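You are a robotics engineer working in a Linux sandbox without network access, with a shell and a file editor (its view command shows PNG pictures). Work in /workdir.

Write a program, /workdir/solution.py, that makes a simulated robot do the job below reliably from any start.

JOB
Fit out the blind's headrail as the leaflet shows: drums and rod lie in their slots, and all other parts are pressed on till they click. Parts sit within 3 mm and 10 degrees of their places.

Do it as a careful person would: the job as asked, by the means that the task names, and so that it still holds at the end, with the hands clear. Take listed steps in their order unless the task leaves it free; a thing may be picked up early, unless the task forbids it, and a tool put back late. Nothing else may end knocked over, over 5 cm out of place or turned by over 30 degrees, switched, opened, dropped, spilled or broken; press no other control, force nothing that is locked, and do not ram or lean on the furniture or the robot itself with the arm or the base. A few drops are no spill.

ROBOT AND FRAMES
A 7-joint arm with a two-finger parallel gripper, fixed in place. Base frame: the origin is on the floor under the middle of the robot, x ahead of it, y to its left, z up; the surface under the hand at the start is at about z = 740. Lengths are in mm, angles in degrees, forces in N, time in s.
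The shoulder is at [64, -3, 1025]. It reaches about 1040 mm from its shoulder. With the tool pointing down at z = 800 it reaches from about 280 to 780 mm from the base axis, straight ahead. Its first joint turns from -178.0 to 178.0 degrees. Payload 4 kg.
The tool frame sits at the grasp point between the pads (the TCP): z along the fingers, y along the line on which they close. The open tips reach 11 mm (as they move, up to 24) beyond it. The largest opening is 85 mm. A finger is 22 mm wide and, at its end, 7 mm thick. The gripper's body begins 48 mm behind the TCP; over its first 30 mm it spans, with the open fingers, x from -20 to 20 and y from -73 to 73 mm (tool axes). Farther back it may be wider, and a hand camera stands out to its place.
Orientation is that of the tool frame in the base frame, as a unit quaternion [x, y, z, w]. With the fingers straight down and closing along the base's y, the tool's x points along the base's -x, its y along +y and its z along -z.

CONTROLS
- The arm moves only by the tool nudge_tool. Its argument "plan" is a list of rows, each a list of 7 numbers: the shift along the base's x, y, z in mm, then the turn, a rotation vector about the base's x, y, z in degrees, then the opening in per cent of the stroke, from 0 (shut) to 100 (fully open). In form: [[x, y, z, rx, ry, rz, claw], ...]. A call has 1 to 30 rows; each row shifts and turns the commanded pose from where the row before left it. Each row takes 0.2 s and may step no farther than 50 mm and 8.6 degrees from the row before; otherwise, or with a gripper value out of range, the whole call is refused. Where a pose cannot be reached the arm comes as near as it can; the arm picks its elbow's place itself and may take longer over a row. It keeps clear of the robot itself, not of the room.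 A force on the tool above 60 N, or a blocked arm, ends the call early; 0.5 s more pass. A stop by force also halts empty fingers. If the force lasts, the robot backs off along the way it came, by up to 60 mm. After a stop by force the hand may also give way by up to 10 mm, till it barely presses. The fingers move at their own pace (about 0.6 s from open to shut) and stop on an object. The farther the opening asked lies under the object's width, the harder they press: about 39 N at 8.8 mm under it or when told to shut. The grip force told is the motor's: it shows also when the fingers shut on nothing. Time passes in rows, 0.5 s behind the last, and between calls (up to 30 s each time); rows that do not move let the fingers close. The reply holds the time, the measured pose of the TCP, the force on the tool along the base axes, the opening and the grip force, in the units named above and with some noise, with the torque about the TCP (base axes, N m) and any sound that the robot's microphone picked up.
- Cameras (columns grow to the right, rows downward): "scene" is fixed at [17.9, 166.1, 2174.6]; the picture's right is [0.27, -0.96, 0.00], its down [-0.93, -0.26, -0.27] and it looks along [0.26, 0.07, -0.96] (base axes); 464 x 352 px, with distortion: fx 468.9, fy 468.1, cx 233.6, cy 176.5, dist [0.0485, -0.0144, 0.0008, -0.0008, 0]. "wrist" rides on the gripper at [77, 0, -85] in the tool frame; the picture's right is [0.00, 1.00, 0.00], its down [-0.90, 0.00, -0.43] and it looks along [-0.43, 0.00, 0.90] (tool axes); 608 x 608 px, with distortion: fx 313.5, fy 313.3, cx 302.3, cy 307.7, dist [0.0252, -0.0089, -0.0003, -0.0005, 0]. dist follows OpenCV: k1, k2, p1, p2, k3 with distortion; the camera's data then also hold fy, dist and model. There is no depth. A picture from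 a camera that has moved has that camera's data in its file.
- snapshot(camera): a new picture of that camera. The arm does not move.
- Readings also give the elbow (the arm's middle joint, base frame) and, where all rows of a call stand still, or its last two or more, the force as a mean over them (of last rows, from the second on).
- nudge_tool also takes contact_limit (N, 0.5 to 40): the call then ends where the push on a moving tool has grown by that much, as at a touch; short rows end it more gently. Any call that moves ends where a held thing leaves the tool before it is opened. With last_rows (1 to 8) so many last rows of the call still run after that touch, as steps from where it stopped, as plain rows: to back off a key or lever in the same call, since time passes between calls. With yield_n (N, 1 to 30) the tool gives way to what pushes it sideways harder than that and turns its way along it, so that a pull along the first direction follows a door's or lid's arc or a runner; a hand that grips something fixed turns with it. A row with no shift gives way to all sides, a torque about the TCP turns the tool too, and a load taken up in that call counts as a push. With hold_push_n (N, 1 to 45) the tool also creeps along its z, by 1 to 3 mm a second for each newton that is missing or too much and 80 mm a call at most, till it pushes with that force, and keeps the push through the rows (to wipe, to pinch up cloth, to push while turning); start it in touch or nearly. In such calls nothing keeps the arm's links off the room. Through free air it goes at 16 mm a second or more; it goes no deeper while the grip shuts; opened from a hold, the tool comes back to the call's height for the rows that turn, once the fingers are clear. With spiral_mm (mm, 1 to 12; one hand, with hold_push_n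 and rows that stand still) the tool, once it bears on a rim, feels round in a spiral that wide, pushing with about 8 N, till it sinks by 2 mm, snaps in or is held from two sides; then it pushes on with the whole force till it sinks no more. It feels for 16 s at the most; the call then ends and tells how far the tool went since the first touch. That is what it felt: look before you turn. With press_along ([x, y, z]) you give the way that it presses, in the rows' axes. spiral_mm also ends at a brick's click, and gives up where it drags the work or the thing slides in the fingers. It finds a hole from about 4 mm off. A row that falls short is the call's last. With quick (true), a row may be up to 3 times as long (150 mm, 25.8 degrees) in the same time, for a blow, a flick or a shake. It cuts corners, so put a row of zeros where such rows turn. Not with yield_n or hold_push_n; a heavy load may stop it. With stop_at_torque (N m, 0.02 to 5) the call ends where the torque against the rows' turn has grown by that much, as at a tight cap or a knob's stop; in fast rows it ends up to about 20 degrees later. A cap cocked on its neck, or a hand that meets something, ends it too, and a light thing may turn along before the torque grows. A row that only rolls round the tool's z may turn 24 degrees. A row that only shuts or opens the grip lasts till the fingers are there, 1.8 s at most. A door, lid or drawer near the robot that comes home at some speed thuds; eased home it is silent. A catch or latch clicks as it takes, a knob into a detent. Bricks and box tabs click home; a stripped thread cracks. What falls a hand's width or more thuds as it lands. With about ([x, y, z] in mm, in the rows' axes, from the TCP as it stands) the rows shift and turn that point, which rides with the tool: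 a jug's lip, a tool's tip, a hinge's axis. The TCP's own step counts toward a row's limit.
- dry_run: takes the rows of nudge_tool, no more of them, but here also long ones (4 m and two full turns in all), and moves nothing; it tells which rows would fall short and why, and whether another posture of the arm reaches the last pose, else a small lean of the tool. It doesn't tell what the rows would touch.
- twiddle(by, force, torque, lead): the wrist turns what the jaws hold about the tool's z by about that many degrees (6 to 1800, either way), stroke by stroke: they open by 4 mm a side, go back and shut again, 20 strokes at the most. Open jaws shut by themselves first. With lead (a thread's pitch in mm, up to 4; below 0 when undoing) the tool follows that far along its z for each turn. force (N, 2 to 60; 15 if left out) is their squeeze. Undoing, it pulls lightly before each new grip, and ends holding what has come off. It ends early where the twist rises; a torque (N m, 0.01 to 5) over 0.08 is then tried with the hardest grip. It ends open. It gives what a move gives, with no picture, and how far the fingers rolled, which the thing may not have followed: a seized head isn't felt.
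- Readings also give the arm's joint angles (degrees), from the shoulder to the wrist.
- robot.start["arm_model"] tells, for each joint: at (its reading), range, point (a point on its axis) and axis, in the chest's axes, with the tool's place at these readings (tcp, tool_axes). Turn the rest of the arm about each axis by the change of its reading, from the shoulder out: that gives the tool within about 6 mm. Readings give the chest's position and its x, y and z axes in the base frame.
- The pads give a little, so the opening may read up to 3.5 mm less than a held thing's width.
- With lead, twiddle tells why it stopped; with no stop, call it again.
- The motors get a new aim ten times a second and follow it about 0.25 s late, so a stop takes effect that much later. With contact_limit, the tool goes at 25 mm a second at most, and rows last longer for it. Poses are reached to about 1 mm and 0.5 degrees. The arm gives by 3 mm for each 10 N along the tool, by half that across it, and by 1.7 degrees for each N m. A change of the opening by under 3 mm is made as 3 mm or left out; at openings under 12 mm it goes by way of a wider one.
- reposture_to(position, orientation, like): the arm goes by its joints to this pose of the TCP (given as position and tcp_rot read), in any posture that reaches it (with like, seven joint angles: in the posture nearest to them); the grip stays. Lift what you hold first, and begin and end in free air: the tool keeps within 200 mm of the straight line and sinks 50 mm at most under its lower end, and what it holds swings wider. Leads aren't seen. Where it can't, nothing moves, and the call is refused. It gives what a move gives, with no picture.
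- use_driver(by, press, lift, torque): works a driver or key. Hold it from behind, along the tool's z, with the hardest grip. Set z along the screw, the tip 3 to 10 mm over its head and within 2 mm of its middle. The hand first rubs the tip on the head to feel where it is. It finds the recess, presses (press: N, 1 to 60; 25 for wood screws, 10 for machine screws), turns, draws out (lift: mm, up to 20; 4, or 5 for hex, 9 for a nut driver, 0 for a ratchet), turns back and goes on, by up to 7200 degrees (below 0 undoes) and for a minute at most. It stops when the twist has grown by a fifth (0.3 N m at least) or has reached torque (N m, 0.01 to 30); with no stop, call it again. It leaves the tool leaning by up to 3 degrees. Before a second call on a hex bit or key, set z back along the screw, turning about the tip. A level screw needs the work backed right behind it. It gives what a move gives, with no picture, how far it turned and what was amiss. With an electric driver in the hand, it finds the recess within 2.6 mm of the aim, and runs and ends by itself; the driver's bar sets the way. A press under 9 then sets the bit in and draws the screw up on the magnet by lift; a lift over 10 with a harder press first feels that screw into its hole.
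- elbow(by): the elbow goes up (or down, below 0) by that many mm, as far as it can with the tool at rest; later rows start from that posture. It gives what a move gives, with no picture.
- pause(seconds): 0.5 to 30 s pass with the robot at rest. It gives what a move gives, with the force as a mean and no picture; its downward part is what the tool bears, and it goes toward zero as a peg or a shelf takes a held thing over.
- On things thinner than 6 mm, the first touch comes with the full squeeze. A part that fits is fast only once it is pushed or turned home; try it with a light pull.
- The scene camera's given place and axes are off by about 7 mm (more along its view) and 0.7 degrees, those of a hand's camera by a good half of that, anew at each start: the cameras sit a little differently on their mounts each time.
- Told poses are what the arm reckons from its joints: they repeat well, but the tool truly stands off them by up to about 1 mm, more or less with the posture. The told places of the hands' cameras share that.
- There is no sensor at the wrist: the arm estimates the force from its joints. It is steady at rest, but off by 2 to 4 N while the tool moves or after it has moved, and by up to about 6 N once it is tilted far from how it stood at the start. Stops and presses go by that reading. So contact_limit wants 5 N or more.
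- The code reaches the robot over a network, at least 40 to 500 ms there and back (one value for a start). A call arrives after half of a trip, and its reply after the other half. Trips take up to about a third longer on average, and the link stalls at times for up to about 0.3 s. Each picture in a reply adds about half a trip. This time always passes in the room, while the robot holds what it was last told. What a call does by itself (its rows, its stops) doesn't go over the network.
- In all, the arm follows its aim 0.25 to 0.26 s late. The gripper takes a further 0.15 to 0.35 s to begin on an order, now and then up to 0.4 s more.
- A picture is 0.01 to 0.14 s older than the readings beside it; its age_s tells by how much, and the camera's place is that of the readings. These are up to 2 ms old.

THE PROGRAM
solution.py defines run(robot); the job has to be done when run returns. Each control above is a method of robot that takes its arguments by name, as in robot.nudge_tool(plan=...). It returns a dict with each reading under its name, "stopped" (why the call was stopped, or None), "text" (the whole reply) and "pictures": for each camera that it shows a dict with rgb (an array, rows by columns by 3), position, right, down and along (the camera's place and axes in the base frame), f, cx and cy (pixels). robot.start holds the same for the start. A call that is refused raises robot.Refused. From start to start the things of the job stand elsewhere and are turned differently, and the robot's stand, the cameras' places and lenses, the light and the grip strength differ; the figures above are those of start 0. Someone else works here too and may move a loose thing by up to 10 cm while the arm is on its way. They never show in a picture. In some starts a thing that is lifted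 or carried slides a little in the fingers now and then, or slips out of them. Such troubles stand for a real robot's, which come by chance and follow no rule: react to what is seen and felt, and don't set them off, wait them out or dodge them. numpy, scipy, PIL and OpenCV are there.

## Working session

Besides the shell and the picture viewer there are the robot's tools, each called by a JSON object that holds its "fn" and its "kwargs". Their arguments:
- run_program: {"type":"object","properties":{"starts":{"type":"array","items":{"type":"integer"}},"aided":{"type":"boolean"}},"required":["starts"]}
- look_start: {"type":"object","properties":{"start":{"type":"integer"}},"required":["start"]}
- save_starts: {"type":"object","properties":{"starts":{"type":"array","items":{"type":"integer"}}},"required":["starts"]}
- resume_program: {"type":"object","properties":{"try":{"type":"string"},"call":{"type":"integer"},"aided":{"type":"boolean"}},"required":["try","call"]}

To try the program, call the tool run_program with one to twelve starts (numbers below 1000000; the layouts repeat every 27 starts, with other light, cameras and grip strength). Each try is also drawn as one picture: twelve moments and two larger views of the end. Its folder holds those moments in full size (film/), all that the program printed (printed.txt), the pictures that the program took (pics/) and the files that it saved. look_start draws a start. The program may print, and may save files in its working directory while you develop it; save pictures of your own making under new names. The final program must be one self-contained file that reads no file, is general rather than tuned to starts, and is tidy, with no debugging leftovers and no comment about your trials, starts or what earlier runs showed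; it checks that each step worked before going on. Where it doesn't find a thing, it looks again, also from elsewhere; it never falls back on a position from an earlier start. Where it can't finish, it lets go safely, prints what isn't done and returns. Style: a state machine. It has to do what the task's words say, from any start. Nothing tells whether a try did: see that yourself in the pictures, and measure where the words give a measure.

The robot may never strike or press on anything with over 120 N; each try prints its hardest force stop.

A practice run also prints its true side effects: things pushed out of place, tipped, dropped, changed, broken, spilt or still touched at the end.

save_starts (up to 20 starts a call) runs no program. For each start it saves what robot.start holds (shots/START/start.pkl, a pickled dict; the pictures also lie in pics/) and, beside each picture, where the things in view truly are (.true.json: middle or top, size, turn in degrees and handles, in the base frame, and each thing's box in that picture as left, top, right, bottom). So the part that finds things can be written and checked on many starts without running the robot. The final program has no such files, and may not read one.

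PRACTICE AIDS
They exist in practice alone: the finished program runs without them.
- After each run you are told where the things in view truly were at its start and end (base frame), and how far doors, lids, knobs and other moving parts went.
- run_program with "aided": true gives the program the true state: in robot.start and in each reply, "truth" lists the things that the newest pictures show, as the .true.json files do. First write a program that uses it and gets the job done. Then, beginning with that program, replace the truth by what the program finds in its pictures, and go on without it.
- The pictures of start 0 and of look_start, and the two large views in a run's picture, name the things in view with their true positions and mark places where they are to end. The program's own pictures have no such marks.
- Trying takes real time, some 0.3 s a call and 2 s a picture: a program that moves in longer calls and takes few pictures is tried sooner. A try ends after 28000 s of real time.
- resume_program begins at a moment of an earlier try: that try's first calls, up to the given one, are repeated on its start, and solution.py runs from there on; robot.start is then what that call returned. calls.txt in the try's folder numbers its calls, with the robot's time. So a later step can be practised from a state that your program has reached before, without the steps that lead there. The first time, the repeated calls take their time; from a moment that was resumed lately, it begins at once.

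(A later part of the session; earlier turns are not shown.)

```bash
cd /workdir; cat src/60_planner.py
```

```text
# ------------------------------------------------------------------------------------ planning

@dataclass(eq=False)
class Grip:
    tool: np.ndarray            # the tool's pose in the part's frame
    width: float
    cost: float
    flat: bool                  # the pads lie on flat faces; in a mere pinch the part may turn


@dataclass(frozen=True)
class Room:
    """How much room a grip is to have, and what it costs to make do with that."""
    slack: float                # how much wider than the part the fingers open
    margin: float               # from the fingers' sides to other things
    under: float                # from their tips down to other things
    cost: float = 0.0


ROOMS = Room(16, 4, 2.5), Room(9, 2, 2, 2.0), Room(6, 1, 1.5, 6.0)
RAIL_ROOMS = Room(6, 2.5, 3.2), Room(6, 1, 3.2, 2.0)


@dataclass(eq=False)
class Plan:
    """How to take a part, and the pose to bring it to: its seat, or a place on the table."""
    part: Part
    grip: Grip
    room: Room
    target: np.ndarray
    seat: tuple = None
    cost: float = 0.0


def section(shape, axes):
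    """Lines through a shape along the y of some axes, a mm apart: their x and z, and the y at
    which they enter and leave."""
    corners = apply(inv(axes), shape.corners)
    low, high = corners.min(0) + 0.4, corners.max(0) - 0.4
    lines = grid(span(low[0], high[0], 1), [0], span(low[2], high[2], 1))
    first, last = np.full(len(lines), np.inf), np.full(len(lines), -np.inf)
    for planes in shape.planes:
        planes = planes @ axes
        rate = np.where(abs(planes[:, 1]) < 1e-9, 1e-9, planes[:, 1])
        reach = -(lines @ planes[:, :3].T + planes[:, 3]) / rate
        enter, leave = reach[:, rate < 0].max(1), reach[:, rate > 0].min(1)
        hit = enter < leave
        first[hit], last[hit] = np.minimum(first, enter)[hit], np.maximum(last, leave)[hit]
    return lines[first < last][:, ::2], first[first < last], last[first < last]


def find_grips(kind, axes, flat):
    """The sound grips on a part with the tool's axes given in its frame, and their mirror images."""
    lines, first, last = section(kind.shape, axes)
    weight = apply(inv(axes), kind.weight_centre)[::2]
    top, bottom, found = lines[:, 1].min(), lines[:, 1].max(), []
    for x, tip in itertools.product(weight[0] + np.arange(-60, 61, 2),
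                                    np.arange(top + 4, min(top + 36, bottom + 5), 1.5)):
        aside, behind = abs(lines[:, 0] - x), tip - lines[:, 1]
        swept, pad = (aside < 12.5) & (behind > -1.5), (aside < 10.5) & (behind > 0.5)
        if pad.sum() < 25:
            continue
        low, high = first[swept].min(), last[swept].max()
        if flat:
            touch = lines[pad & (first < low + 0.2) & (last > high - 0.2)]
            if len(touch) < 25 or norm(touch.std(0)) < 3:
                continue
            cost = max(14 - np.sqrt(len(touch)), 0) / 2 + max(8 - norm(touch.std(0)), 0)
        else:
            sides = lines[pad & (first < low + 0.7)], lines[pad & (last > high - 0.7)]
            if min(map(len, sides)) < 5:
                continue
            touch = np.array([side.mean(0) for side in sides])
            slant = norm(touch[0] - touch[1]) / (high - low)
            if slant > 0.45 or abs(touch[:, 0] - x).max() > 9 or high - low > 68:
                continue
            cost = 10 * slant + 30 / np.sqrt(pad.sum())
        cost += 0.25 * abs(touch[:, 0].mean() - x) + 0.1 * norm(touch.mean(0) - weight)
        found.append(Grip(axes @ shift(x, (low + high) / 2, tip - tip_depth(high - low)), high - low, cost, flat))
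    return found, [Grip(grip.tool @ turn(Z * 180), grip.width, grip.cost, flat) for grip in found]


def grip_axes(axis, angle):
    """Tool axes that close along one of a part's axes and point at an angle round it."""
    closing, along = np.eye(3)[axis], np.eye(3)[axis - 1]
    return turn(closing * angle) @ frame(np.zeros(3), along, np.cross(closing, along))


@functools.lru_cache(maxsize=None)
def flat_grips(kind, axis, angle):
    return find_grips(kind, grip_axes(axis, angle), True)


def turns_left(up):
    """How often a part that rests with this axis up has to be turned over to stand upright."""
    return int((angle_between(up, Z) + 80) // 90)


class Site:
    """The room for the hand round a part in some pose."""

    def __init__(self, world, part, pose):
        self.pose, middle = pose, apply(pose, part.kind.shape.centre)
        self.others = world.heights(middle, 700, 0.5, without=part)
        self.own = Heights([(part.kind.shape, pose)], middle, 2 * part.kind.shape.radius + 20, 0.5)

    def admits(self, grip, room):
        """Whether the hand can come down to a grip and shut."""
        tool = self.pose @ grip.tool
        if not above_table(tool, grip.width):
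            return False
        fingers, rest = gripper_skin(round(grip.width + room.slack))
        return (self.others.gap(apply(tool, fingers), room.margin) > room.under
                and self.others.gap(apply(tool, gripper_skin(round(grip.width))[0]), room.margin) > room.under
                and self.others.gap(apply(tool, rest), room.margin + 2) > room.under + 2
                and self.own.gap(apply(tool, np.vstack([fingers, rest])), 1) > 1)


def above_table(tool, width):
    """Whether the hand keeps off the bare table."""
    fingers, rest = (shape.corners @ tool[2, :3] for shape in (gripper_shape(round(width)), WRIST_AND_CAMERAS))
    return tool[2, 3] + min(fingers.min() - 2, rest.min() - 8) > TABLE


@dataclass(eq=False)
class Way:
    """Grips with the same axes, for bringing a part to its seat or to a pose on the bare table."""
    cost: float
    grips: list
    pose: np.ndarray
    seat: Site = None
    room: Room = None

    def admits(self, grip):
        return self.seat.admits(grip, self.room) if self.seat else above_table(self.pose @ grip.tool, grip.width)


class Planner:
    """Chooses grips, and places to turn parts over."""

    FITTING = {0: 0, 10: 1, 20: 2, 30: 3}                           # the cost of each lean of the hand
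    SHIFTING = {0: 0, 15: 1, 30: 2, 45: 3, 60: 4}
    TURNING = {25: 0, 30: 0.5, 20: 1.5, 60: 1.5, 65: 1.5, 70: 3}
    HANDLING = 10                                                   # the cost of setting a part down once more

    def __init__(self, world, kinematics):
        self.world, self.kinematics = world, kinematics

    def strain(self, tool):
        return self.kinematics.posture(raised(tool, 80), [tool])[1]

    def plans(self, part, seat):
        """Ways to get a part into its seat, or else nearer to that, best first."""
        site = Site(self.world, part, part.pose)
        yield from self.feasible(part, site, seat, [*self.fittings(part, seat), *self.turnings(part)])
        yield from self.feasible(part, site, seat, self.pinches(part))

    def flat_ways(self, part, axis, leans):
        """The lists of grips along one of a part's axes, with the cost of their lean."""
        level = min(range(0, 360, 5), key=lambda angle: (part.pose @ grip_axes(axis, angle))[2, 2])
        for lean in {*leans, *(-lean for lean in leans)} if abs(part.up[axis]) < 0.6 else ():
            for grips in flat_grips(part.kind, axis, (level + lean) % 360):
                yield leans[abs(lean)], grips

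    def fittings(self, part, seat):
        for symmetry in part.kind.symmetries if part.up[2] > 0.8 else ():
            place = Site(self.world, part, self.world.rail @ shift(seat) @ symmetry)
            for axis, room in itertools.product((0, 1), RAIL_ROOMS):
                for cost, grips in self.flat_ways(part, axis, self.FITTING):
                    yield Way(cost + room.cost, [g for g in grips if g.tool[2, 2] < -0.8], place.pose, place, room)

    def turnings(self, part):
        for up in part.kind.ups:
            leans = self.SHIFTING if angle_between(up, part.up) < 50 else self.TURNING
            if turns_left(up) < turns_left(part.up) + (leans is self.SHIFTING):
                for axis in np.flatnonzero(abs(up) < 0.05):
                    for cost, grips in self.flat_ways(part, axis, leans):
                        yield Way(cost + self.HANDLING * (1 + turns_left(up)), grips,
                                  raised(part.kind.resting(up), TABLE))

    def pinches(self, part):
        lowest = apply(part.pose, part.kind.shape.corners)[:, 2].min()
        rest = shift(-part.middle[:2], TABLE - lowest) @ part.pose
        for yaw, lean in itertools.product(range(0, 180, 15), (0, 15, -15, 30, -30, 50, -50)):
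            tool = turn(Z * yaw) @ turn(Y * (180 + lean))
            for grips in find_grips(part.kind, inv(shift(-part.pose[:3, 3]) @ part.pose) @ tool, False):
                yield Way(abs(lean) / 15, grips, rest)

    def feasible(self, part, site, seat, ways):
        """A plan for each way that has a grip with room at both ends and is in reach, best first."""
        options = [(way.cost + grip.cost + room.cost, way, grip, room)
                   for way in ways for grip in way.grips for room in ROOMS]
        settled, waiting = set(), []
        for cost, way, grip, room in sorted(options, key=lambda option: option[0]):
            while waiting and waiting[0].cost < cost:
                yield waiting.pop(0)
            if way not in settled and way.admits(grip) and site.admits(grip, room):
                settled.add(way)
                strain = max(self.strain(place.pose @ grip.tool) for place in (site, way.seat) if place)
                target = None if strain > 1.6 else way.pose if way.seat else self.free_place(part, grip, way.pose)
                if target is not None:
                    waiting.append(Plan(part, grip, room, target, way.seat and seat, cost + 3 * strain))
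                    waiting.sort(key=lambda plan: plan.cost)
        yield from waiting

    def next_grips(self, kind, rest):
        """The best grips for turning over a part that rests like this on a bare table."""
        found = []
        for way in self.turnings(Part(kind, rest)):
            if turns_left(way.pose[2, :3]) < turns_left(rest[2, :3]):
                found += [min(((way.cost + grip.cost, grip) for grip in way.grips if way.admits(grip)
                               and above_table(rest @ grip.tool, grip.width)),
                              key=lambda option: option[0], default=(np.inf, None))]
        return [grip for cost, grip in sorted(found, key=lambda option: option[0])[:2] if grip]

    def free_place(self, part, grip, rest):
        """A pose on the table where the hand can leave a part and take it up again, or None."""
        rail = self.world.rail
        if part.kind is ROD:
            return rail @ shift(ROD_STORE) @ turn(Z * 180 * (part.pose[:3, 0] @ rail[:3, 0] < 0))
        things = self.world.heights(rail[:3, 3], 1800, 3, without=part, floor=TABLE - 20)
        spots = self.world.ground()
        free = things.elbow_room(spots)
        cost = (0.04 * norm(spots - part.middle, axis=1) - np.minimum(free, 80)
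                + 0.15 * np.maximum(abs(norm(spots[:, :2], axis=1) - 550) - 100, 0))

        def suits(pose, grip):
            tool = pose @ grip.tool
            hand = apply(tool, np.vstack(gripper_skin(round(grip.width + ROOMS[0].slack))))
            return self.kinematics.within_reach(tool) and things.gap(hand, 12) > 12 and self.strain(tool) < 0.6

        onward, tried = self.next_grips(part.kind, rest), []
        heading = (part.pose @ grip.tool)[:3, 1]
        for spot in spots[[k for k in np.argsort(cost) if free[k] > 45]]:
            if len(tried) < 60 and all(norm(spot - other) > 35 for other in tried):
                tried.append(spot)
                poses = [shift(spot[:2], 0) @ turn(Z * yaw) @ rest for yaw in range(0, 360, 20)]
                for pose in sorted(poses, key=lambda pose: -(pose @ grip.tool)[:3, 1] @ heading):
                    if suits(pose, grip) and (not onward or any(suits(pose, other) for other in onward)):
                        return pose
        return None
```

```bash
cd /workdir; cat src/70_job.py; cat dev/harness.py dev/rec.py
```

```text
# ------------------------------------------------------------------------------ state machine

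class State(enum.Enum):
    """Each state is a method of Job, which returns the next state or raises Trouble."""
    FIND_RAIL = 'find_rail'
    SURVEY = 'survey'
    CHOOSE = 'choose'
    SEARCH = 'search'
    EXAMINE = 'examine'
    APPROACH = 'approach'
    GRASP = 'grasp'
    CARRY = 'carry'
    SET_DOWN = 'set_down'
    LINE_UP = 'line_up'
    INSERT = 'insert'
    VERIFY = 'verify'
    TAMP = 'tamp'
    RECOVER = 'recover'
    INSPECT = 'inspect'
    GIVE_UP = 'give_up'
    PARK = 'park'
    DONE = 'done'


class Job:
    TROUBLES_PER_SEAT = 12

    def __init__(self, robot):
        self.arm, self.world = Arm(robot), World()
        self.pilot, self.planner = Pilot(self.arm, self.world), Planner(self.world, self.arm.kinematics)
        pictures = robot.start['pictures']
        self.views = [View(pictures['scene']), View(pictures['wrist'], self.arm.mount, self.arm.opening)]
        self.kind = self.seat = self.part = self.plan = None
        self.held = None            # the pose in the tool's frame of the part in the hand
        self.troubles = collections.Counter()
        self.clicks = 0             # how many had been heard before the part went in

    def run(self):
        state = State.FIND_RAIL
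        while state is not State.DONE:
            try:
                state = getattr(self, state.value)()
            except Trouble as trouble:
                print(f'{self.kind.name if self.kind else "start"}: {trouble}')
                self.troubles[self.seat] += 1
                state = State.RECOVER if self.tries < self.TROUBLES_PER_SEAT else State.GIVE_UP

    @property
    def tries(self):
        return self.troubles[self.seat]

    @property
    def load(self):
        return apply(self.held, self.kind.shape.skin(6)) if self.held is not None else Pilot.NOTHING

    def open_seats(self):
        filled = {(part.kind, part.seat) for part in self.world.parts}
        return [(kind, seat) for kind in ORDER for seat in kind.seats if (kind, seat) not in filled]

    # ---- getting to know the table

    def find_rail(self):
        world, (scene, first) = self.world, self.views[:2]
        locate_pads([first])
        world.rail = search_rail(self.views)
        if world.rail is None:
            heading = turn(Z * (0, 45, -45, 90, -90)[self.tries % 5])
            self.views += filter(None, [self.pilot.look_at(apply(heading, [550, 0, TABLE]), 550)])
            raise Trouble('the rail is not in sight')
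        view = self.pilot.look_at(apply(world.rail, [0, 60, 0]), 500, leans=(15, 0, 30))
        if view is None:
            raise Trouble('there is no view of the rail')
        yaws = [world.rail @ turn(Z * yaw) for yaw in span(-2.4, 2.4, 0.4)]
        rail = seek([first, view], RAIL, yaws, grid(span(-40, 40, 2.5), span(-40, 40, 2.5), [0]))
        world.rail, support = calibrate([first, view], rail)
        if support.mean() < 0.4:
            self.views.append(view)
            raise Trouble('what was taken for the rail is something else')
        leaflet = search_leaflet([scene, first, view], world.rail @ shift(0, 285, 0), 450, 165, 45, 10)
        world.leaflet = search_leaflet([view], leaflet, 30, 30, 5, 2)
        self.views = [view, first]
        return State.SURVEY

    def survey(self):
        world, views = self.world, []
        for x, y, side in ((-420, -150, 0), (-140, -150, 90), (140, -150, -90), (420, -150, 0),
                           (420, 150, 0), (140, 110, 0), (-140, 110, 0), (-420, 150, 0)):
            turns = sorted((0, 40, -40, 90, -90), key=lambda yaw: abs(yaw - side))
            views += filter(None, [self.pilot.look_at(apply(world.rail, [x, y, 0]), 330, turns=turns)])
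        world.rail, _ = calibrate(self.views + views, world.rail)
        world.learn_wood(self.views + views)
        world.locate_rod(self.views[:1] + views)
        for view in views:
            world.observe(view)
        return State.CHOOSE

    def choose(self):
        if not self.open_seats():
            return State.INSPECT
        self.kind, self.seat = self.open_seats()[0]
        parts = self.world.loose(self.kind)
        if not parts:
            return State.SEARCH
        place = apply(self.world.rail, self.seat)
        self.part = min(parts, key=lambda part: (not part.match.good, turns_left(part.up), norm(part.middle - place)))
        return State.APPROACH if self.part.examined else State.EXAMINE

    def search(self):
        """Look all over the table for a part of the kind that is next."""
        world, side = self.world, (0, 90, -90)[self.tries % 3]
        spots = apply(world.rail, grid(span(-540, 540, 220), span(-220, 340, 190), [0]))
        while len(spots) and not world.loose(self.kind):
            nearest = norm(spots - self.arm.pose[:3, 3], axis=1).argmin()
            turns = sorted((0, 40, -40, 90, -90), key=lambda yaw: abs(yaw - side))
            view = self.pilot.look_at(spots[nearest], 300, turns=turns)
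            if view and self.kind is ROD:
                world.locate_rod([view])
            elif view:
                world.observe(view)
            spots = np.delete(spots, nearest, axis=0)
        if not world.loose(self.kind):
            raise Trouble('none is to be seen')
        return State.CHOOSE

    def examine(self):
        """Take a close look at the chosen part, to tell how it lies."""
        world, part = self.world, self.part
        if part.kind is ROD:
            ends = apply(part.pose, [-190 * X, 190 * X])
            views = [self.pilot.look_at(part.middle, 420, leans=(35, 20)),
                     *(self.pilot.look_at(end, 210) for end in ends)]
            part = world.locate_rod([view for view in views if view])
            if part is None or part.match.edges < 0.5:
                raise Trouble('it is not where it was seen')
            part.examined = True
            return State.CHOOSE
        turns = np.roll((0, 90, -90, 40, -40), -self.tries).tolist()
        view = self.pilot.look_at(part.middle, 185, turns=turns)
        if view is None:
            raise Trouble('there is no close view of it')
        world.parts.remove(part)
        world.observe(view)
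        found = [other for other in world.loose(part.kind) if norm(other.middle - part.middle) < 40]
        for other in found:
            other.examined = other.match.good
        if not any(other.examined for other in found):
            raise Trouble('it does not lie as it was seen before')
        return State.CHOOSE

    # ---- taking a part

    def approach(self):
        """Choose a grip, go over the part, and see that it still lies as planned."""
        arm, world, part = self.arm, self.world, self.part
        for self.plan in itertools.islice(self.planner.plans(part, self.seat), 6):
            tool = part.pose @ self.plan.grip.tool
            arm.set_fingers(self.plan.grip.width + self.plan.room.slack)
            if self.pilot.travel(self.pilot.over(tool), [tool]):
                break
        else:
            raise Trouble('the hand cannot get at it')
        before = part.pose
        world.observe(arm.look(), focus=part)
        if part not in world.parts or norm(difference(before, part.pose) * [1, 1, 1, 0.5, 0.5, 0.5]) > 5:
            raise Trouble('it has moved')
        if not Site(world, part, part.pose).admits(self.plan.grip, ROOMS[-1]):
            raise Trouble('something is in the way')
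        return State.GRASP

    def grasp(self):
        arm, part, grip = self.arm, self.part, self.plan.grip
        tool = part.pose @ grip.tool
        arm.move(raised(tool, arm.pose[2, 3] - tool[2, 3]))
        arm.move(self.pilot.over(tool, clearance=6, floor=TABLE), pace=12)
        arm.move(tool, pace=4, contact_limit=10)
        if norm(difference(arm.pose, tool)[:3]) > 2:
            part.examined = False
            raise Trouble('the fingers met something on their way down')
        arm.set_fingers(0)
        if not -3 < arm.opening - grip.width < 3 if grip.flat else arm.opening < 4:
            arm.set_fingers(grip.width + self.plan.room.slack)
            part.examined = False
            raise Trouble(f'the fingers did not shut on it as planned')
        self.width = arm.opening
        error = difference(np.eye(4), inv(arm.pose) @ tool)
        self.held = twist(error * [1, 0, 1, 0, 1, 0]) @ inv(grip.tool)
        self.world.parts.remove(part)
        arm.step(6, pace=3)
        self.pilot.rise(self.load)
        self.check_hold()
        return State.CARRY

    def check_hold(self):
        if self.arm.opening < min(0.5 * self.width, 3.5):
            self.held = None
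            raise Trouble('it slipped out of the fingers')

    def carry(self):
        tool = self.plan.target @ inv(self.held)
        arrived = self.pilot.travel(self.pilot.over(tool, self.load), [tool], self.load)
        self.check_hold()
        if not arrived:
            raise Trouble('the hand cannot get to where it is to go')
        return State.LINE_UP if self.plan.seat else State.SET_DOWN

    def track(self, view):
        """See how the part sits in the fingers now."""
        part = self.world.evidence(view).held_part(Part(self.kind, view.tool @ self.held), self.world.near(view.eye))
        if part.match.edges > 0.4:
            self.held = inv(view.tool) @ part.pose
        return part

    def let_go(self, slack):
        """Open the fingers and go up. The part stays where it is."""
        self.part = Part(self.kind, self.arm.pose @ self.held, self.part.match, 0.0, self.plan.grip.flat)
        self.world.parts.append(self.part)
        self.held = None
        self.arm.set_fingers(self.width + slack)
        self.arm.step(10, pace=4)
        self.pilot.rise()

    def set_down(self):
        arm, target = self.arm, self.plan.target
        if self.plan.grip.flat:
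            self.track(arm.look())
        tool = target @ inv(self.held)
        arm.move(raised(tool, arm.pose[2, 3] - tool[2, 3]))
        if arm.move(raised(tool, 6), pace=5, contact_limit=9):
            arm.move(raised(tool, -1.5), pace=1.5, contact_limit=6)
        self.check_hold()
        if arm.pose[2, 3] - tool[2, 3] > 5:
            raise Trouble('something is in the way where it was to be set down')
        self.let_go(ROOMS[0].slack)
        self.part.pose = shift((self.part.middle - apply(target, self.kind.shape.centre)) * [1, 1, 0]) @ target
        return State.CHOOSE

    # ---- fitting it

    def rail_as_seen(self, view, held=()):
        """The rail's pose, fitted to its nearest edges, which makes up for the arm's small errors."""
        others = [*self.world.bodies()[3:], *held]
        return fit([view], RAIL, self.world.rail, (1, 1, 0.5, 0.05, 0.05, 0.1), self.world.rail, others,
                   (4, 3, 2, 1.5), 260)[0]

    def line_up(self):
        """Bring the part just over its seat, by sight."""
        arm, world = self.arm, self.world
        seat = inv(world.rail) @ self.plan.target
        self.goal = self.plan.target @ inv(self.held)
        for _ in range(3):
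            arm.move(self.pilot.over(self.goal, self.load, 7, TABLE), pace=10, rest=1)
            self.check_hold()
            view = arm.look()
            part = self.track(view)
            self.goal = self.rail_as_seen(view, [part.body]) @ seat @ inv(self.held)
            if norm(difference(arm.pose, self.goal)[[0, 1, 3, 4, 5]]) < 1.5:
                break
        arm.move(raised(self.goal, arm.pose[2, 3] - self.goal[2, 3]), rest=1)
        return State.INSERT

    def insert(self):
        arm, goal = self.arm, self.goal
        self.clicks, idle = arm.clicks, arm.force[2]
        arm.move(raised(goal, 14), pace=3, contact_limit=8)
        if not arm.stopped:
            arm.move(raised(goal, -1), pace=1.5, contact_limit=7)
        self.check_hold()
        if arm.pose[2, 3] - goal[2, 3] > 5:
            raise Trouble('it does not go in')
        if self.kind.pressed:
            self.press(idle)
        self.let_go(RAIL_ROOMS[0].slack)
        self.part.seat = self.seat
        return State.VERIFY

    def press(self, idle):
        """Press down bit by bit until it clicks, then ease off."""
        arm, top, pushed = self.arm, self.arm.pose[2, 3], 0
        while arm.clicks == self.clicks and arm.force[2] - idle < 38 and pushed < 24 and not (pushed and arm.stopped):
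            arm.run([[0, 0, -1, 0, 0, 0]] * 2 + [np.zeros(6)] * 2)
            pushed += 2
        if pushed:
            arm.run([[0, 0, (pushed - top + arm.pose[2, 3]) / 2, 0, 0, 0]] * 2 + [np.zeros(6)] * 2)

    def misfit(self, view, part):
        """How far a part is from its seat: in mm and in degrees."""
        world = self.world
        rail = self.rail_as_seen(view)
        seen = world.evidence(view).refine(part, world.near(part.middle, part), (2, 2, 2, 3, 3, 3))
        errors = [difference(shift(part.seat) @ symmetry, inv(rail) @ seen.pose) for symmetry in part.kind.symmetries]
        return seen, min(errors, key=norm)

    def verify(self):
        part = self.part
        seen, error = self.misfit(self.arm.look(), part)
        print('   verify', part.kind.name, error.round(1), seen.match, self.arm.clicks - self.clicks)
        part.pose = self.plan.target
        return State.CHOOSE

    def recover(self):
        if self.world.leaflet is None:
            return State.FIND_RAIL
        if self.held is not None:
            return State.GIVE_UP
        self.pilot.rise()
        return State.CHOOSE

    def inspect(self):
        for x in (-200, 0, 200):
            self.pilot.look_at(apply(self.world.rail, [x, 0, 40]), 200)
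        return State.PARK

    def give_up(self):
        print('Not done:', ', '.join(kind.name for kind, _ in self.open_seats()))
        return State.DONE

    def park(self):
        self.arm.step(60)
        return State.DONE


def run(robot):
    Job(robot).run()


# ---- development harness
import pickle, time, builtins
np.set_printoptions(precision=2, suppress=True, linewidth=200)
_log = open('log.txt', 'w'); _rec = []; _job = [None]; _t = [0]
def print(*a):
    _log.write(' '.join(map(str, a)) + '\n'); _log.flush()
def _f(v): return '[' + ' '.join('%.1f' % x for x in v) + ']'
class _Robot:
    def __init__(s, r): s.r, s.start, s.Refused, s.n, s.pics = r, r.start, r.Refused, 0, 0
    def call(s, name, k):
        s.n += 1
        try: r = getattr(s.r, name)(**k)
        except s.Refused as e: print('    REFUSED', name, e, _f(k.get('position', [])), _f(k.get('like', [])), 'from', _f(_job[0].arm.joints)); raise
        _t[0] = r.get('t', _t[0])
        if name == 'snapshot':
            j = _job[0]; w = j.world
            _rec.append(dict(pic=r['pictures'][k['camera']], truth=r.get('truth'), opening=j.arm.opening, mount=j.arm.mount.pose.copy(), state=j._state, rail=w.rail, leaflet=w.leaflet, wood=w.wood,
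                             parts=[(p.kind.name, p.pose, p.seat) for p in w.parts], held=j.held, kind=j.kind and j.kind.name, seat=j.seat, n=s.n))
            print('    pic', len(_rec) - 1)
        else:
            what = _f(np.sum(k['plan'], 0)[:6]) + ' c%.0f' % k['plan'][-1][6] if name == 'nudge_tool' else name[:4]
            heard = [l for l in r['text'].split('\n') if 'heard' in l]
            print('    %d %s -> %s F%s o%.1f' % (s.n, what, _f(r['position']), _f(r.get('mean force', r['force'])), r['opening']), (r['stopped'] or '')[:90], *heard)
        return r
    def __getattr__(s, name): return lambda **k: s.call(name, k)
def _wrap(name):
    f = getattr(Job, name)
    def g(self):
        self._state = name; t = time.process_time()
        print(name.upper(), 't=%.0f' % _t[0], self.kind.name if self.kind else '', self.seat or '')
        r = f(self)
        if name == 'approach':
            p = self.plan; T = self.part.pose @ p.grip.tool
            print('  plan', 'seat' if p.seat else 'table', 'axis', _f(p.grip.tool[:3, 1]), 'lean %.0f>%.0f' % (angle_between(T[:3, 2], -Z), angle_between((p.target @ p.grip.tool)[:3, 2], -Z)), 'tip', _f(apply(p.grip.tool, [0, 0, tip_depth(p.grip.width)])), 'w%.1f' % p.grip.width, 'slack', p.room.slack, 'flat' if p.grip.flat else 'PINCH', 'edges %.2f' % self.part.match.edges)
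        if time.process_time() - t > 5: print('  cpu %.0f' % (time.process_time() - t))
        return r
    setattr(Job, name, g)
for _s in State:
    if hasattr(Job, _s.value): _wrap(_s.value)
_track = Job.track
def _tr(self, view, *a, **k):
    before = self.held; p = _track(self, view, *a, **k)
    print('  track', _f(difference(before, inv(view.tool) @ p.pose)), 'edges %.2f colour %.2f' % (p.match.edges, p.match.colour)); return p
Job.track = _tr
_ras = Job.rail_as_seen
def _rs(self, *a, **k):
    r = _ras(self, *a, **k); S = shift(self.seat)
    print('  rail', _f(difference(S, inv(self.world.rail) @ r @ S))); return r
Job.rail_as_seen = _rs
def run(robot):
    import traceback
    job = _job[0] = Job(_Robot(robot)); job._state = ''
    try: job.run()
    except Exception: print(traceback.format_exc()); builtins.print(traceback.format_exc()[-600:])
    finally:
        for r in _rec: r['pic'] = dict(r['pic'], rgb=cv2.imencode('.png', np.asarray(r['pic']['rgb'], np.uint8))[1])
        pickle.dump(dict(rec=_rec, told=job.arm.mount.told, start={k: v for k, v in robot.start.items() if k != 'pictures'}), open('rec.pkl', 'wb'))
        builtins.print('left', len(job.open_seats()), 'troubles', sum(job.troubles.values()), 'cpu %.0f' % time.process_time())
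from util import *
KINDS={k.name:k for k in ORDER}
def load(d):
    d=d if '/' in d else sorted(glob.glob(f'/workdir/runs/{d}*'))[0]
    return pickle.load(open(d+'/rec.pkl','rb'))
def at(R,i):
    r=R['rec'][i];m=Mount.__new__(Mount);m.told=R['told'];m.pose=r['mount']
    v=View(dict(r['pic'],rgb=cv2.imdecode(r['pic']['rgb'],1)),m,r['opening']);w=World();w.rail,w.leaflet,w.wood=r['rail'],r['leaflet'],r['wood']
    w.parts=[Part(KINDS[n],p,Match(0,1,1),.5,True,s) for n,p,s in r['parts']];return r,v,w
def crop(im,u,h,k=1): 
    c=cv2.getRectSubPix(np.ascontiguousarray(im),(2*h,2*h),tuple(map(float,u)));return cv2.resize(c,None,fx=k,fy=k,interpolation=cv2.INTER_CUBIC) if k!=1 else c
```

```bash
cd /workdir; cat src/40_parts.py src/45_heights.py src/47_world.py
```

```text
# --------------------------------------------------------------------------- finding the parts

@dataclass(eq=False)
class Kind:
    """A kind of part."""
    name: str
    shape: Shape
    colour: tuple               # some tints, see likeness()
    seats: list                 # where its origin belongs, in the rail's frame
    reversible: bool = True     # it may be turned by half a turn about its z
    pressed: bool = True        # it clicks home

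    @property
    def symmetries(self):
        return [np.eye(4), turn(Z * 180)][:1 + self.reversible]

    def weight_centre(self):
        volumes = [ConvexHull(piece.reshape(-1, 3)).volume for piece in self.shape.pieces]
        return np.average([piece.mean((0, 1)) for piece in self.shape.pieces], 0, volumes)

    def ups(self):
        """Its own axes that point up when it rests on a level top."""
        hull, ups = ConvexHull(self.shape.corners), []
        for plane in hull.equations:
            if all(angle_between(-plane[:3], up) > 2 for up in ups):
                foot = hull.points[hull.points @ plane[:3] + plane[3] > -0.01]
                flat = self.resting(-plane[:3])
                outline = cv2.convexHull(apply(flat, foot)[:, :2].astype(np.float32))
                if cv2.pointPolygonTest(outline, apply(flat, self.weight_centre)[:2], True) > 1.2:
                    ups.append(-plane[:3])
        return ups

    def distinct_ups(self):
        return [up for k, up in enumerate(self.ups) if not self.reversible
                or all(angle_between(up * [-1, -1, 1], other) > 2 for other in self.ups[:k])]

    def resting(self, up):
        """Its pose with this axis up, its middle over the origin and its underside at z = 0."""
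        pose = inv(frame(np.zeros(3), up, X if abs(up[0]) < 0.9 else Z))
        middle = apply(pose, self.shape.centre)
        return shift(-middle[:2], -apply(pose, self.shape.corners)[:, 2].min()) @ pose


GREY = ((-.33, -.25, .28, .34, -.023, .045, .033, -.038, .029),
        (-.55, -.23, .26, .34, -.038, .046, .043, -.036, .030))
RED = ((-.30, .60, .10, .34, -.090, .111, .103, .038, .080),)
YELLOW = ((.07, -.12, -.11, .35, -.030, .029, .058, -.026, .048),)
BLUE = ((-.46, -.52, .67, .46, -.026, .109, -.009, -.065, .046),)
GREEN = ((-.10, -.63, -.10, .35, .015, .080, .080, .034, .040),)
ORANGE = ((-.32, .21, -.68, .47, -.094, .037, .228, -.102, .153),)
WOOD = ((-.47, .00, .01, .31, -.026, .034, .064, -.042, .040),
        (-.02, -.02, .04, .16, -.031, .032, .042, -.039, .033))
FIXTURES = ((.28, -.21, .20, .27, -.018, .033, .040, -.031, .032),
            (.00, -.05, -.06, .34, -.035, .035, .042, -.046, .052))
COLOURS = [RED, BLUE, GREEN, ORANGE, YELLOW, GREY]

CRADLE = Kind('drum cradle', cradle_shape(), GREY, [(x, 0, RAIL_FLOOR) for x in DRUM_SEATS])
GEAR = Kind('tilt gear', gear_shape(), GREY, [(GEAR_SEAT, 0, RAIL_FLOOR)], reversible=False)
LOCK = Kind('cord lock', lock_shape(), RED, [(LOCK_SEAT, 0, RAIL_FLOOR)])
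DRUM = Kind('ladder drum', drum_shape(), YELLOW, [(x, 0, RAIL_FLOOR + 8.2) for x in DRUM_SEATS],
            pressed=False)
ROD = Kind('tilt rod', Shape([box(-217, 217, -3, 3, 0, 6)], 3), GREY, [(-12.5, 0, RAIL_FLOOR + 18.5)],
           pressed=False)
CLIP = Kind('drum clip', clip_shape(), BLUE, [(x, 0, RAIL_FLOOR + 17.3) for x in DRUM_SEATS])
BRACE = Kind('end brace', brace_shape(), GREEN, [(x, 0, RAIL_FLOOR) for x in BRACE_SEATS])
HOOK = Kind('valance hook', hook_shape(), ORANGE, [(x, -27.1, RAIL_TOP - 17.85) for x in HOOK_SEATS],
            reversible=False)
ORDER = [CRADLE, GEAR, LOCK, DRUM, ROD, CLIP, BRACE, HOOK]
SMALL = [kind for kind in ORDER if kind is not ROD]

ON_TABLE = (5, 5, 0.05, 0.01, 0.01, 15)     # how freely a part may be shifted and turned in a fit
IN_HAND = (3, 0.3, 3, 0.3, 6, 0.3)


@dataclass
class Match:
    """How well a picture bears out a part: a merit to compare, and two shares of at most 1."""
    merit: float
    edges: float
    colour: float

    @property
    def good(self):
        return self.edges > 0.45 and self.colour > 0.15


@dataclass(eq=False)
class Part:
    kind: Kind
    pose: np.ndarray
    match: Match = None
    clarity: float = 0.0        # 1 if it was seen in full from 200 mm
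    examined: bool = False      # all ways that it could lie were compared from near by
    seat: tuple = None          # the seat that it was put in

    @property
    def body(self):
        return self.kind.shape, self.pose

    @property
    def middle(self):
        return apply(self.pose, self.kind.shape.centre)

    @property
    def up(self):
        return self.pose[2, :3]


def likeness(image, tints):
    """The log likelihood of each pixel under the best of some tints. A pixel holds log brightness,
    red over green and blue over green, relative to the table; a tint is the mean of these and the
    lower triangle of their spread."""
    values = []
    for tint in tints:
        spread = np.zeros((3, 3))
        spread[np.tril_indices(3)] = tint[3:]
        whiten = np.c_[inv(spread), -inv(spread) @ tint[:3]]
        distance = cv2.transform(cv2.transform(image, whiten) ** 2, np.ones((1, 3)))
        values.append(-4.5 * np.log1p(distance / 6) - np.float32(np.log(spread.diagonal()).sum()))
    return np.max(values, axis=0)


def disc(size):
    return cv2.getStructuringElement(cv2.MORPH_ELLIPSE, (2 * int(size / 2) + 1,) * 2)


class Evidence:
    """What a view tells of parts. Its odds run from -1 to 1 for each colour and pixel."""

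    def __init__(self, view, wood, hidden, fixtures):
        self.view, self.hidden = view, hidden
        mix = np.array([[1 / 3] * 3, [1, -1, 0], [0, -1, 1]])
        image = cv2.transform(view.logarithm, np.c_[mix, -mix @ wood])
        ground = likeness(image, WOOD) + 1
        ground = np.where(fixtures, np.maximum(ground, likeness(image, FIXTURES)), ground)
        odds = [likeness(image, colour) - ground for colour in COLOURS]
        rival = np.maximum(np.max(odds, axis=0) - 2, 0)
        self.odds = {colour: np.clip((own - rival) / 2, -1, 1) * ~hidden for colour, own in zip(COLOURS, odds)}

    def scale(self, point):
        """Pixels per mm at a point."""
        return self.view.focal[0] / max(self.view.local(point)[2], 20)

    def clarity(self, part):
        """How near and how fully the view would show a part: 1 for all of it from 200 mm."""
        view = self.view
        points = apply(part.pose, part.kind.shape.surface[0][::20])
        column, row = view.project(points[view.frames(points)]).round().astype(int).T
        share = (~self.hidden[row, column]).sum() / len(points)
        return share ** 2 * 200 / norm(part.middle - view.eye)

    def blobs(self, colour, explained):
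        """The middles of the patches in a colour that nothing explains and that could be parts."""
        mask = ((self.odds[colour] > 0.2) & ~explained).astype(np.uint8)
        mask = cv2.morphologyEx(cv2.morphologyEx(mask, cv2.MORPH_OPEN, np.ones((2, 2))), cv2.MORPH_CLOSE, disc(5))
        widest = 70 * self.view.focal[0] / max(self.view.eye[2] - TABLE - 30, 100)
        vast = cv2.boxFilter(mask.astype(np.float32), -1, (int(widest),) * 2) > 0.9
        mask[cv2.dilate(vast.astype(np.uint8), np.ones((int(1.15 * widest),) * 2)) > 0] = 0
        _, _, stats, middles = cv2.connectedComponentsWithStats(mask)
        areas = [area / self.scale(self.view.at_height(middle, TABLE + 15)) ** 2
                 for area, middle in zip(stats[1:, cv2.CC_STAT_AREA], middles[1:])]
        return [middles[k + 1] for k in np.argsort(areas)[::-1] if areas[k] > 130]

    def stands_out(self, part, explained):
        """Whether a part's colour ends at its outline."""
        around = self.view.cover([part.body], 9) & ~self.view.cover([part.body], 4) & ~explained
        return (self.odds[part.kind.colour][around] > 0.2).sum() < 0.3 * around.sum()

    def guesses(self, kind, pixel, turns, height, odds):
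        """The part in each of these orientations, slid to where its outline fits the colours and
        its edges fit the picture's best: pairs of a score and a pose, best first."""
        view, shape = self.view, kind.shape
        scale = self.scale(view.at_height(pixel, height + 12))
        zoom = min(1.0, 0.7 / scale)
        half = int(1.4 * shape.radius * scale * zoom) + 2
        warp = np.c_[np.eye(2), 2 * half / zoom - pixel + 0.5 / zoom - 0.5]
        size = (int(round((4 * half + 1) / zoom)),) * 2
        window = np.dstack([cv2.warpAffine(image, warp, size) for image in (odds, self.grain)])
        window = cv2.resize(window, (4 * half + 1,) * 2, interpolation=cv2.INTER_AREA)
        window = cv2.GaussianBlur(window, (0, 0), 0.7)
        found = []
        for pose in turns:
            middle = apply(pose, shape.centre)
            spot = view.at_height(pixel, height + middle[2])
            pose = shift(spot - middle) @ pose
            outline = np.zeros((2 * half + 1,) * 2, np.float32)
            for piece in shape.pieces:
                corners = (view.project(apply(pose, piece.reshape(-1, 3))) - pixel) * zoom + half
                cv2.fillConvexPoly(outline, cv2.convexHull((corners * 8).round().astype(np.int32)), 1, shift=3)
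            stencil = outline[..., None] * np.float32([0.25 / (scale * zoom) ** 2, 0, 0, 0])
            _, pixels, normals, length = Edges(view, shape, pose, behind_hand=False).place(pose)
            column, row = np.clip(((pixels - pixel) * zoom + half).round().astype(int), 0, 2 * half).T
            across = np.c_[np.zeros(len(row)), np.ones(len(row)), normals ** 2 @ [1, -1], 2 * normals.prod(1)]
            np.add.at(stencil, (row, column), across * (length * shape.step / scale)[:, None])
            _, score, _, place = cv2.minMaxLoc(cv2.matchTemplate(window, stencil, cv2.TM_CCORR))
            moved = view.at_height(pixel + np.subtract(place, half) / zoom, spot[2])
            found.append((score, shift(moved - spot) @ pose))
        return sorted(found, key=lambda guess: -guess[0])

    def grain(self):
        """How much the picture speaks for an edge, and for its direction at the doubled angle."""
        dx, dy = (cv2.Sobel(self.view.tone, cv2.CV_32F, *order, scale=1 / 8) for order in ((1, 0), (0, 1)))
        energy = (dx * dx + dy * dy).sum(2) + 0.02 ** 2
        return np.dstack([0.4 * (1 - 0.02 ** 2 / energy) - 0.2, (dx * dx - dy * dy).sum(2) / energy,
                          2 * (dx * dy).sum(2) / energy]).astype(np.float32)

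    def judge(self, part, odds, others):
        """How well a part's edges, colour and shading match the picture."""
        view, (shape, pose) = self.view, part.body
        edges = Edges(view, shape, pose, others)
        points, normals = apply(pose, shape.surface[0]), shape.surface[1] @ pose[:3, :3].T
        facing = (unit(view.eye - points) * normals).sum(1)
        seen = facing > 0.05
        seen[seen] = view.shows(points[seen], [part.body, *others, *view.hand])
        if seen.sum() < 20 or not len(edges):
            return Match(0, 0, 0)
        pixels = view.project(points[seen])[None]
        area = facing[seen] * shape.step ** 2
        colour = read(odds, pixels)[0] @ area
        length = edges.place(pose)[3] * shape.step / self.scale(part.middle)
        support = edges.support(pose)
        ways, light = shape.daylight
        sky = np.maximum(ways @ pose[2, :3], 0) @ light[:, seen]
        tone, weight = read(view.tone, pixels)[0].mean(1), np.sqrt(area)
        model = np.c_[np.ones(len(sky)), sky / 10, normals[seen, :2]] * weight[:, None]
        gains = np.linalg.solve(model.T @ model + np.diag([0, 1e-3, 0.05, 0.05]) * area.sum(),
                                model.T @ (tone * weight))
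        unexplained = ((tone * weight - model @ gains) ** 2).sum() / area.sum()
        shading = np.log((np.cov(tone, aweights=area, bias=True) + 1e-4) / (unexplained + 1e-4))
        merit = (support - 0.35) @ length + 0.25 * colour + 0.2 * area.sum() * shading * np.sign(gains[1])
        return Match(merit, support @ length / length.sum(), colour / area.sum())

    def refine(self, part, others, spread=ON_TABLE, axes=None, odds=None):
        """The part fitted to the edges near where it is thought to be."""
        reaches = np.maximum(np.array([3, 2, 1, 0]) * min(self.scale(part.middle), 2.5), 1.5)
        part = Part(part.kind, fit([self.view], *part.body, spread, axes, others, reaches)[0])
        part.match = self.judge(part, self.odds[part.kind.colour] if odds is None else odds, others)
        return part

    def held_part(self, part, others):
        """A part in the fingers, fitted for how it may have slid and turned between the pads."""
        return self.refine(part, others, IN_HAND, self.view.tool)

    def identify(self, colour, pixel, others, explained):
        """The resting part that explains a blob best."""
        odds = np.where(explained, np.minimum(self.odds[colour], 0), self.odds[colour])
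        guesses = []
        for kind in (kind for kind in SMALL if kind.colour is colour):
            for up in kind.distinct_ups:
                circle = 180 if kind.reversible and abs(up[2]) > 0.99 else 360
                turns = [turn(Z * yaw) @ kind.resting(up) for yaw in np.arange(0, circle, 10)]
                kept = []
                for score, pose in self.guesses(kind, pixel, turns, TABLE, odds):
                    if len(kept) < circle / 90 and all(norm(difference(pose, k)[3:]) > 25 for k in kept):
                        kept.append(pose)
                        guesses.append((score, Part(kind, pose)))
        guesses.sort(key=lambda guess: -guess[0])
        return max((self.refine(part, others, odds=odds) for _, part in guesses[:8]),
                   key=lambda part: part.match.merit)

# ----------------------------------------------------------------------------------- obstacles

class Heights:
    """A map of the height of the table and of the bodies on it, round a point."""

    def __init__(self, bodies, centre, size, cell, floor=TABLE):
        self.corner, self.cell = np.asarray(centre[:2]) - size / 2, cell
        self.top = np.full((int(size / cell) + 1,) * 2, floor, np.float32)
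        self.grown = {}
        for shape, pose in bodies:
            if abs(apply(pose, shape.centre)[:2] - centre[:2]).max() < size / 2 + shape.radius:
                for piece, planes in zip(shape.pieces, shape.planes):
                    self.add(apply(pose, piece.reshape(-1, 3)), planes @ inv(pose))

    def add(self, corners, planes):
        cells = (corners[:, :2] - self.corner) / self.cell
        low = np.clip(np.floor(cells.min(0)), 0, len(self.top)).astype(int)
        high = np.clip(np.ceil(cells.max(0)) + 1, 0, len(self.top)).astype(int)
        if (high > low).all():
            mask = np.zeros(high - low, np.uint8)
            outline = cv2.convexHull(((cells - low)[:, ::-1] * 8).round().astype(np.int32))
            cv2.fillConvexPoly(mask, outline, 1, shift=3)
            places = (np.argwhere(mask) + low) * self.cell + self.corner
            roofs = planes[planes[:, 2] > 0.3]
            height = (-(places @ roofs[:, :2].T + roofs[:, 3]) / roofs[:, 2]).min(1, initial=corners[:, 2].max())
            window = self.top[low[0]:high[0], low[1]:high[1]]
            window[mask > 0] = np.maximum(window[mask > 0], height)

    def at(self, values, points):
        cells = np.clip(((points[:, :2] - self.corner) / self.cell + 0.5).astype(int), 0, len(self.top) - 1)
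        return values[cells[:, 0], cells[:, 1]]

    def gap(self, points, margin):
        """How far some points could sink before they come within a margin of something."""
        if margin not in self.grown:
            self.grown[margin] = cv2.dilate(self.top, disc(2 * round(margin / self.cell)))
        return (points[:, 2] - self.at(self.grown[margin], points)).min()

    def elbow_room(self, points):
        """How far each point lies from the nearest thing that stands on the table."""
        bare = (self.top <= TABLE).astype(np.uint8)
        return self.at(cv2.distanceTransform(bare, cv2.DIST_L2, 5), points) * self.cell


class World:
    """What is known of the things on the table."""

    def __init__(self):
        self.rail = self.leaflet = self.wood = None
        self.parts = []             # without the one in the hand
        self.footings = []          # places where parts were seen to lie on the table

    def bodies(self, without=None):
        return [(RAIL, self.rail), (RESTS, self.rail), (LEAFLET, self.leaflet)] + [
            part.body for part in self.parts if part is not without]

    def near(self, point, without=None):
        """The bodies that could hide something at a point."""
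        return [(shape, pose) for shape, pose in self.bodies(without)
                if norm(apply(pose, shape.centre) - point) < shape.radius + 90]

    def heights(self, centre, size, cell, without=None, floor=TABLE):
        """Until the leaflet is found, it could stand anywhere."""
        if self.leaflet is None:
            return Heights([], centre, size, cell, TABLE + LEAFLET.corners[:, 2].max())
        return Heights(self.bodies(without) + [(LEAFLET_SPACE, self.leaflet)], centre, size, cell, floor)

    def loose(self, kind):
        return [part for part in self.parts if part.kind is kind and part.seat is None]

    def ground(self):
        """Places that are surely on the table, as they lie well between things that stood on it."""
        holders = apply(self.rail, grid((-RAIL_END, RAIL_END), (-65, 130), [0]))
        sides = ConvexHull(np.vstack([holders, *self.footings])[:, :2]).equations
        spots = apply(self.rail, grid(span(-500, 500, 15), span(-300, 300, 15), [0]))
        return spots[(spots[:, :2] @ sides[:, :2].T + sides[:, 2]).max(1) < -20]

    def learn_wood(self, views):
        spots = apply(self.rail, grid(span(-400, 400, 20), span(-160, 140, 20), [0]))
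        self.wood = np.median(np.vstack([
            read(view.logarithm, view.project(spots)[None])[0][view.shows(spots, self.bodies() + view.hand)]
            for view in views]), axis=0)

    def evidence(self, view, held=()):
        return Evidence(view, self.wood, view.cover([*view.hand, *held], 3),
                        view.cover(self.bodies()[:2], 2))

    def observe(self, view, held=(), focus=None):
        """Bring the loose parts up to date with a view."""
        evidence = self.evidence(view, held)
        for part in [part for kind in SMALL for part in self.loose(kind)]:
            self.review(evidence, part)
        explained = view.cover(self.bodies()[2:], 3)
        for colour in COLOURS:
            tried = []
            while pixels := [pixel for pixel in evidence.blobs(colour, explained)
                             if self.within_range(view, pixel) and all(norm(pixel - p) > 6 for p in tried)]:
                tried.append(pixels[0])
                spot = view.at_height(pixels[0], TABLE + 15)
                part = evidence.identify(colour, pixels[0], self.near(spot), explained)
                part.clarity = evidence.clarity(part)
                part.examined = part.match.good and part.clarity > 0.75
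                if self.credible(part) and evidence.stands_out(part, explained):
                    self.parts.append(part)
                    self.footings += [part.middle] * bool(part.match.edges > 0.6)
                    explained |= view.cover([part.body], 3)

    def within_range(self, view, pixel):
        spot = view.at_height(pixel, TABLE + 15)
        return norm(spot - view.eye) < 520 and norm(spot[:2]) > 230 and view.frames(spot, 20)

    def credible(self, part):
        """Whether a part is there. Over the fixtures, whose colours mislead, more proof is needed."""
        points = apply(inv(self.rail) @ part.pose, part.kind.shape.surface[0][::10])
        clashes = (RAIL.contains(points) | RESTS.contains(points)).mean() > 0.03
        return part.clarity > 0.15 and part.match.edges > 0.3 and part.match.colour > (0.5 if clashes else 0.15)

    def review(self, evidence, part):
        """Keep a part where a view bears it out, else forget it so that it is found anew."""
        clarity = evidence.clarity(part)
        if clarity > max(0.35, 0.5 * part.clarity):
            seen = evidence.refine(part, self.near(part.middle, part))
            if seen.match.good:
                if clarity > 0.8 * part.clarity or norm(seen.middle - part.middle) > 4:
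                    part.pose, part.match, part.clarity = seen.pose, seen.match, clarity
            elif clarity > 0.9 * part.clarity or seen.match.colour < 0:
                self.parts.remove(part)

    def locate_rod(self, views):
        """Find the rod anew. The first view has to show it, and the others tell its height."""
        self.parts = [part for part in self.parts if part.kind is not ROD]
        images = [(view, np.where(view.cover(self.bodies()[2:]), np.float32(0),
                                  self.evidence(view).odds[GREY])) for view in views]
        score, bar = search_bar(images[:1], apply(self.rail, [0, 60, 19]), 2, 434, (0,), 5)
        if score < 0.4:
            return None

        def greyness(poses, line):
            points = np.array([apply(pose, line) for pose in poses])
            return sum(read(image, view.project(points)).mean(1) for view, image in images)

        ends = views[0].project(apply(bar, [-217 * X, 217 * X]))
        left, right = ([views[0].at_height(end, TABLE + h) for h in span(3, 63, 2)] for end in ends)
        poses = [frame((a + b) / 2, np.cross(b - a, bar[:3, 1]), b - a) for a in left for b in right]
        inner, outer = (grid(span(-200, 200, 10), across, [0]) for across in ((-3, -2, 2, 3), (-5.5, -4.5, 4.5, 5.5)))
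        bar = poses[np.argmax(greyness(poses, inner) - greyness(poses, outer))]
        poses, tips = [bar @ shift(x, 0, 0) for x in span(-30, 30, 0.5)], grid([-1, 1], [0], [0])
        inner, outer = (np.vstack([tips * (217 + side * x) for x in span(1, 15, 1)]) for side in (-1, 1))
        bar = poses[np.argmax(greyness(poses, inner) - greyness(poses, outer))] @ shift(0, 0, -3)
        pose, support = fit(views, ROD.shape, bar, (2, 3, 3, 0.01, 1, 1), bar, self.bodies(), (3, 2, 2, 1.5))
        self.parts.append(Part(ROD, pose, Match(0, support.mean(), score)))
        return self.parts[-1]
```

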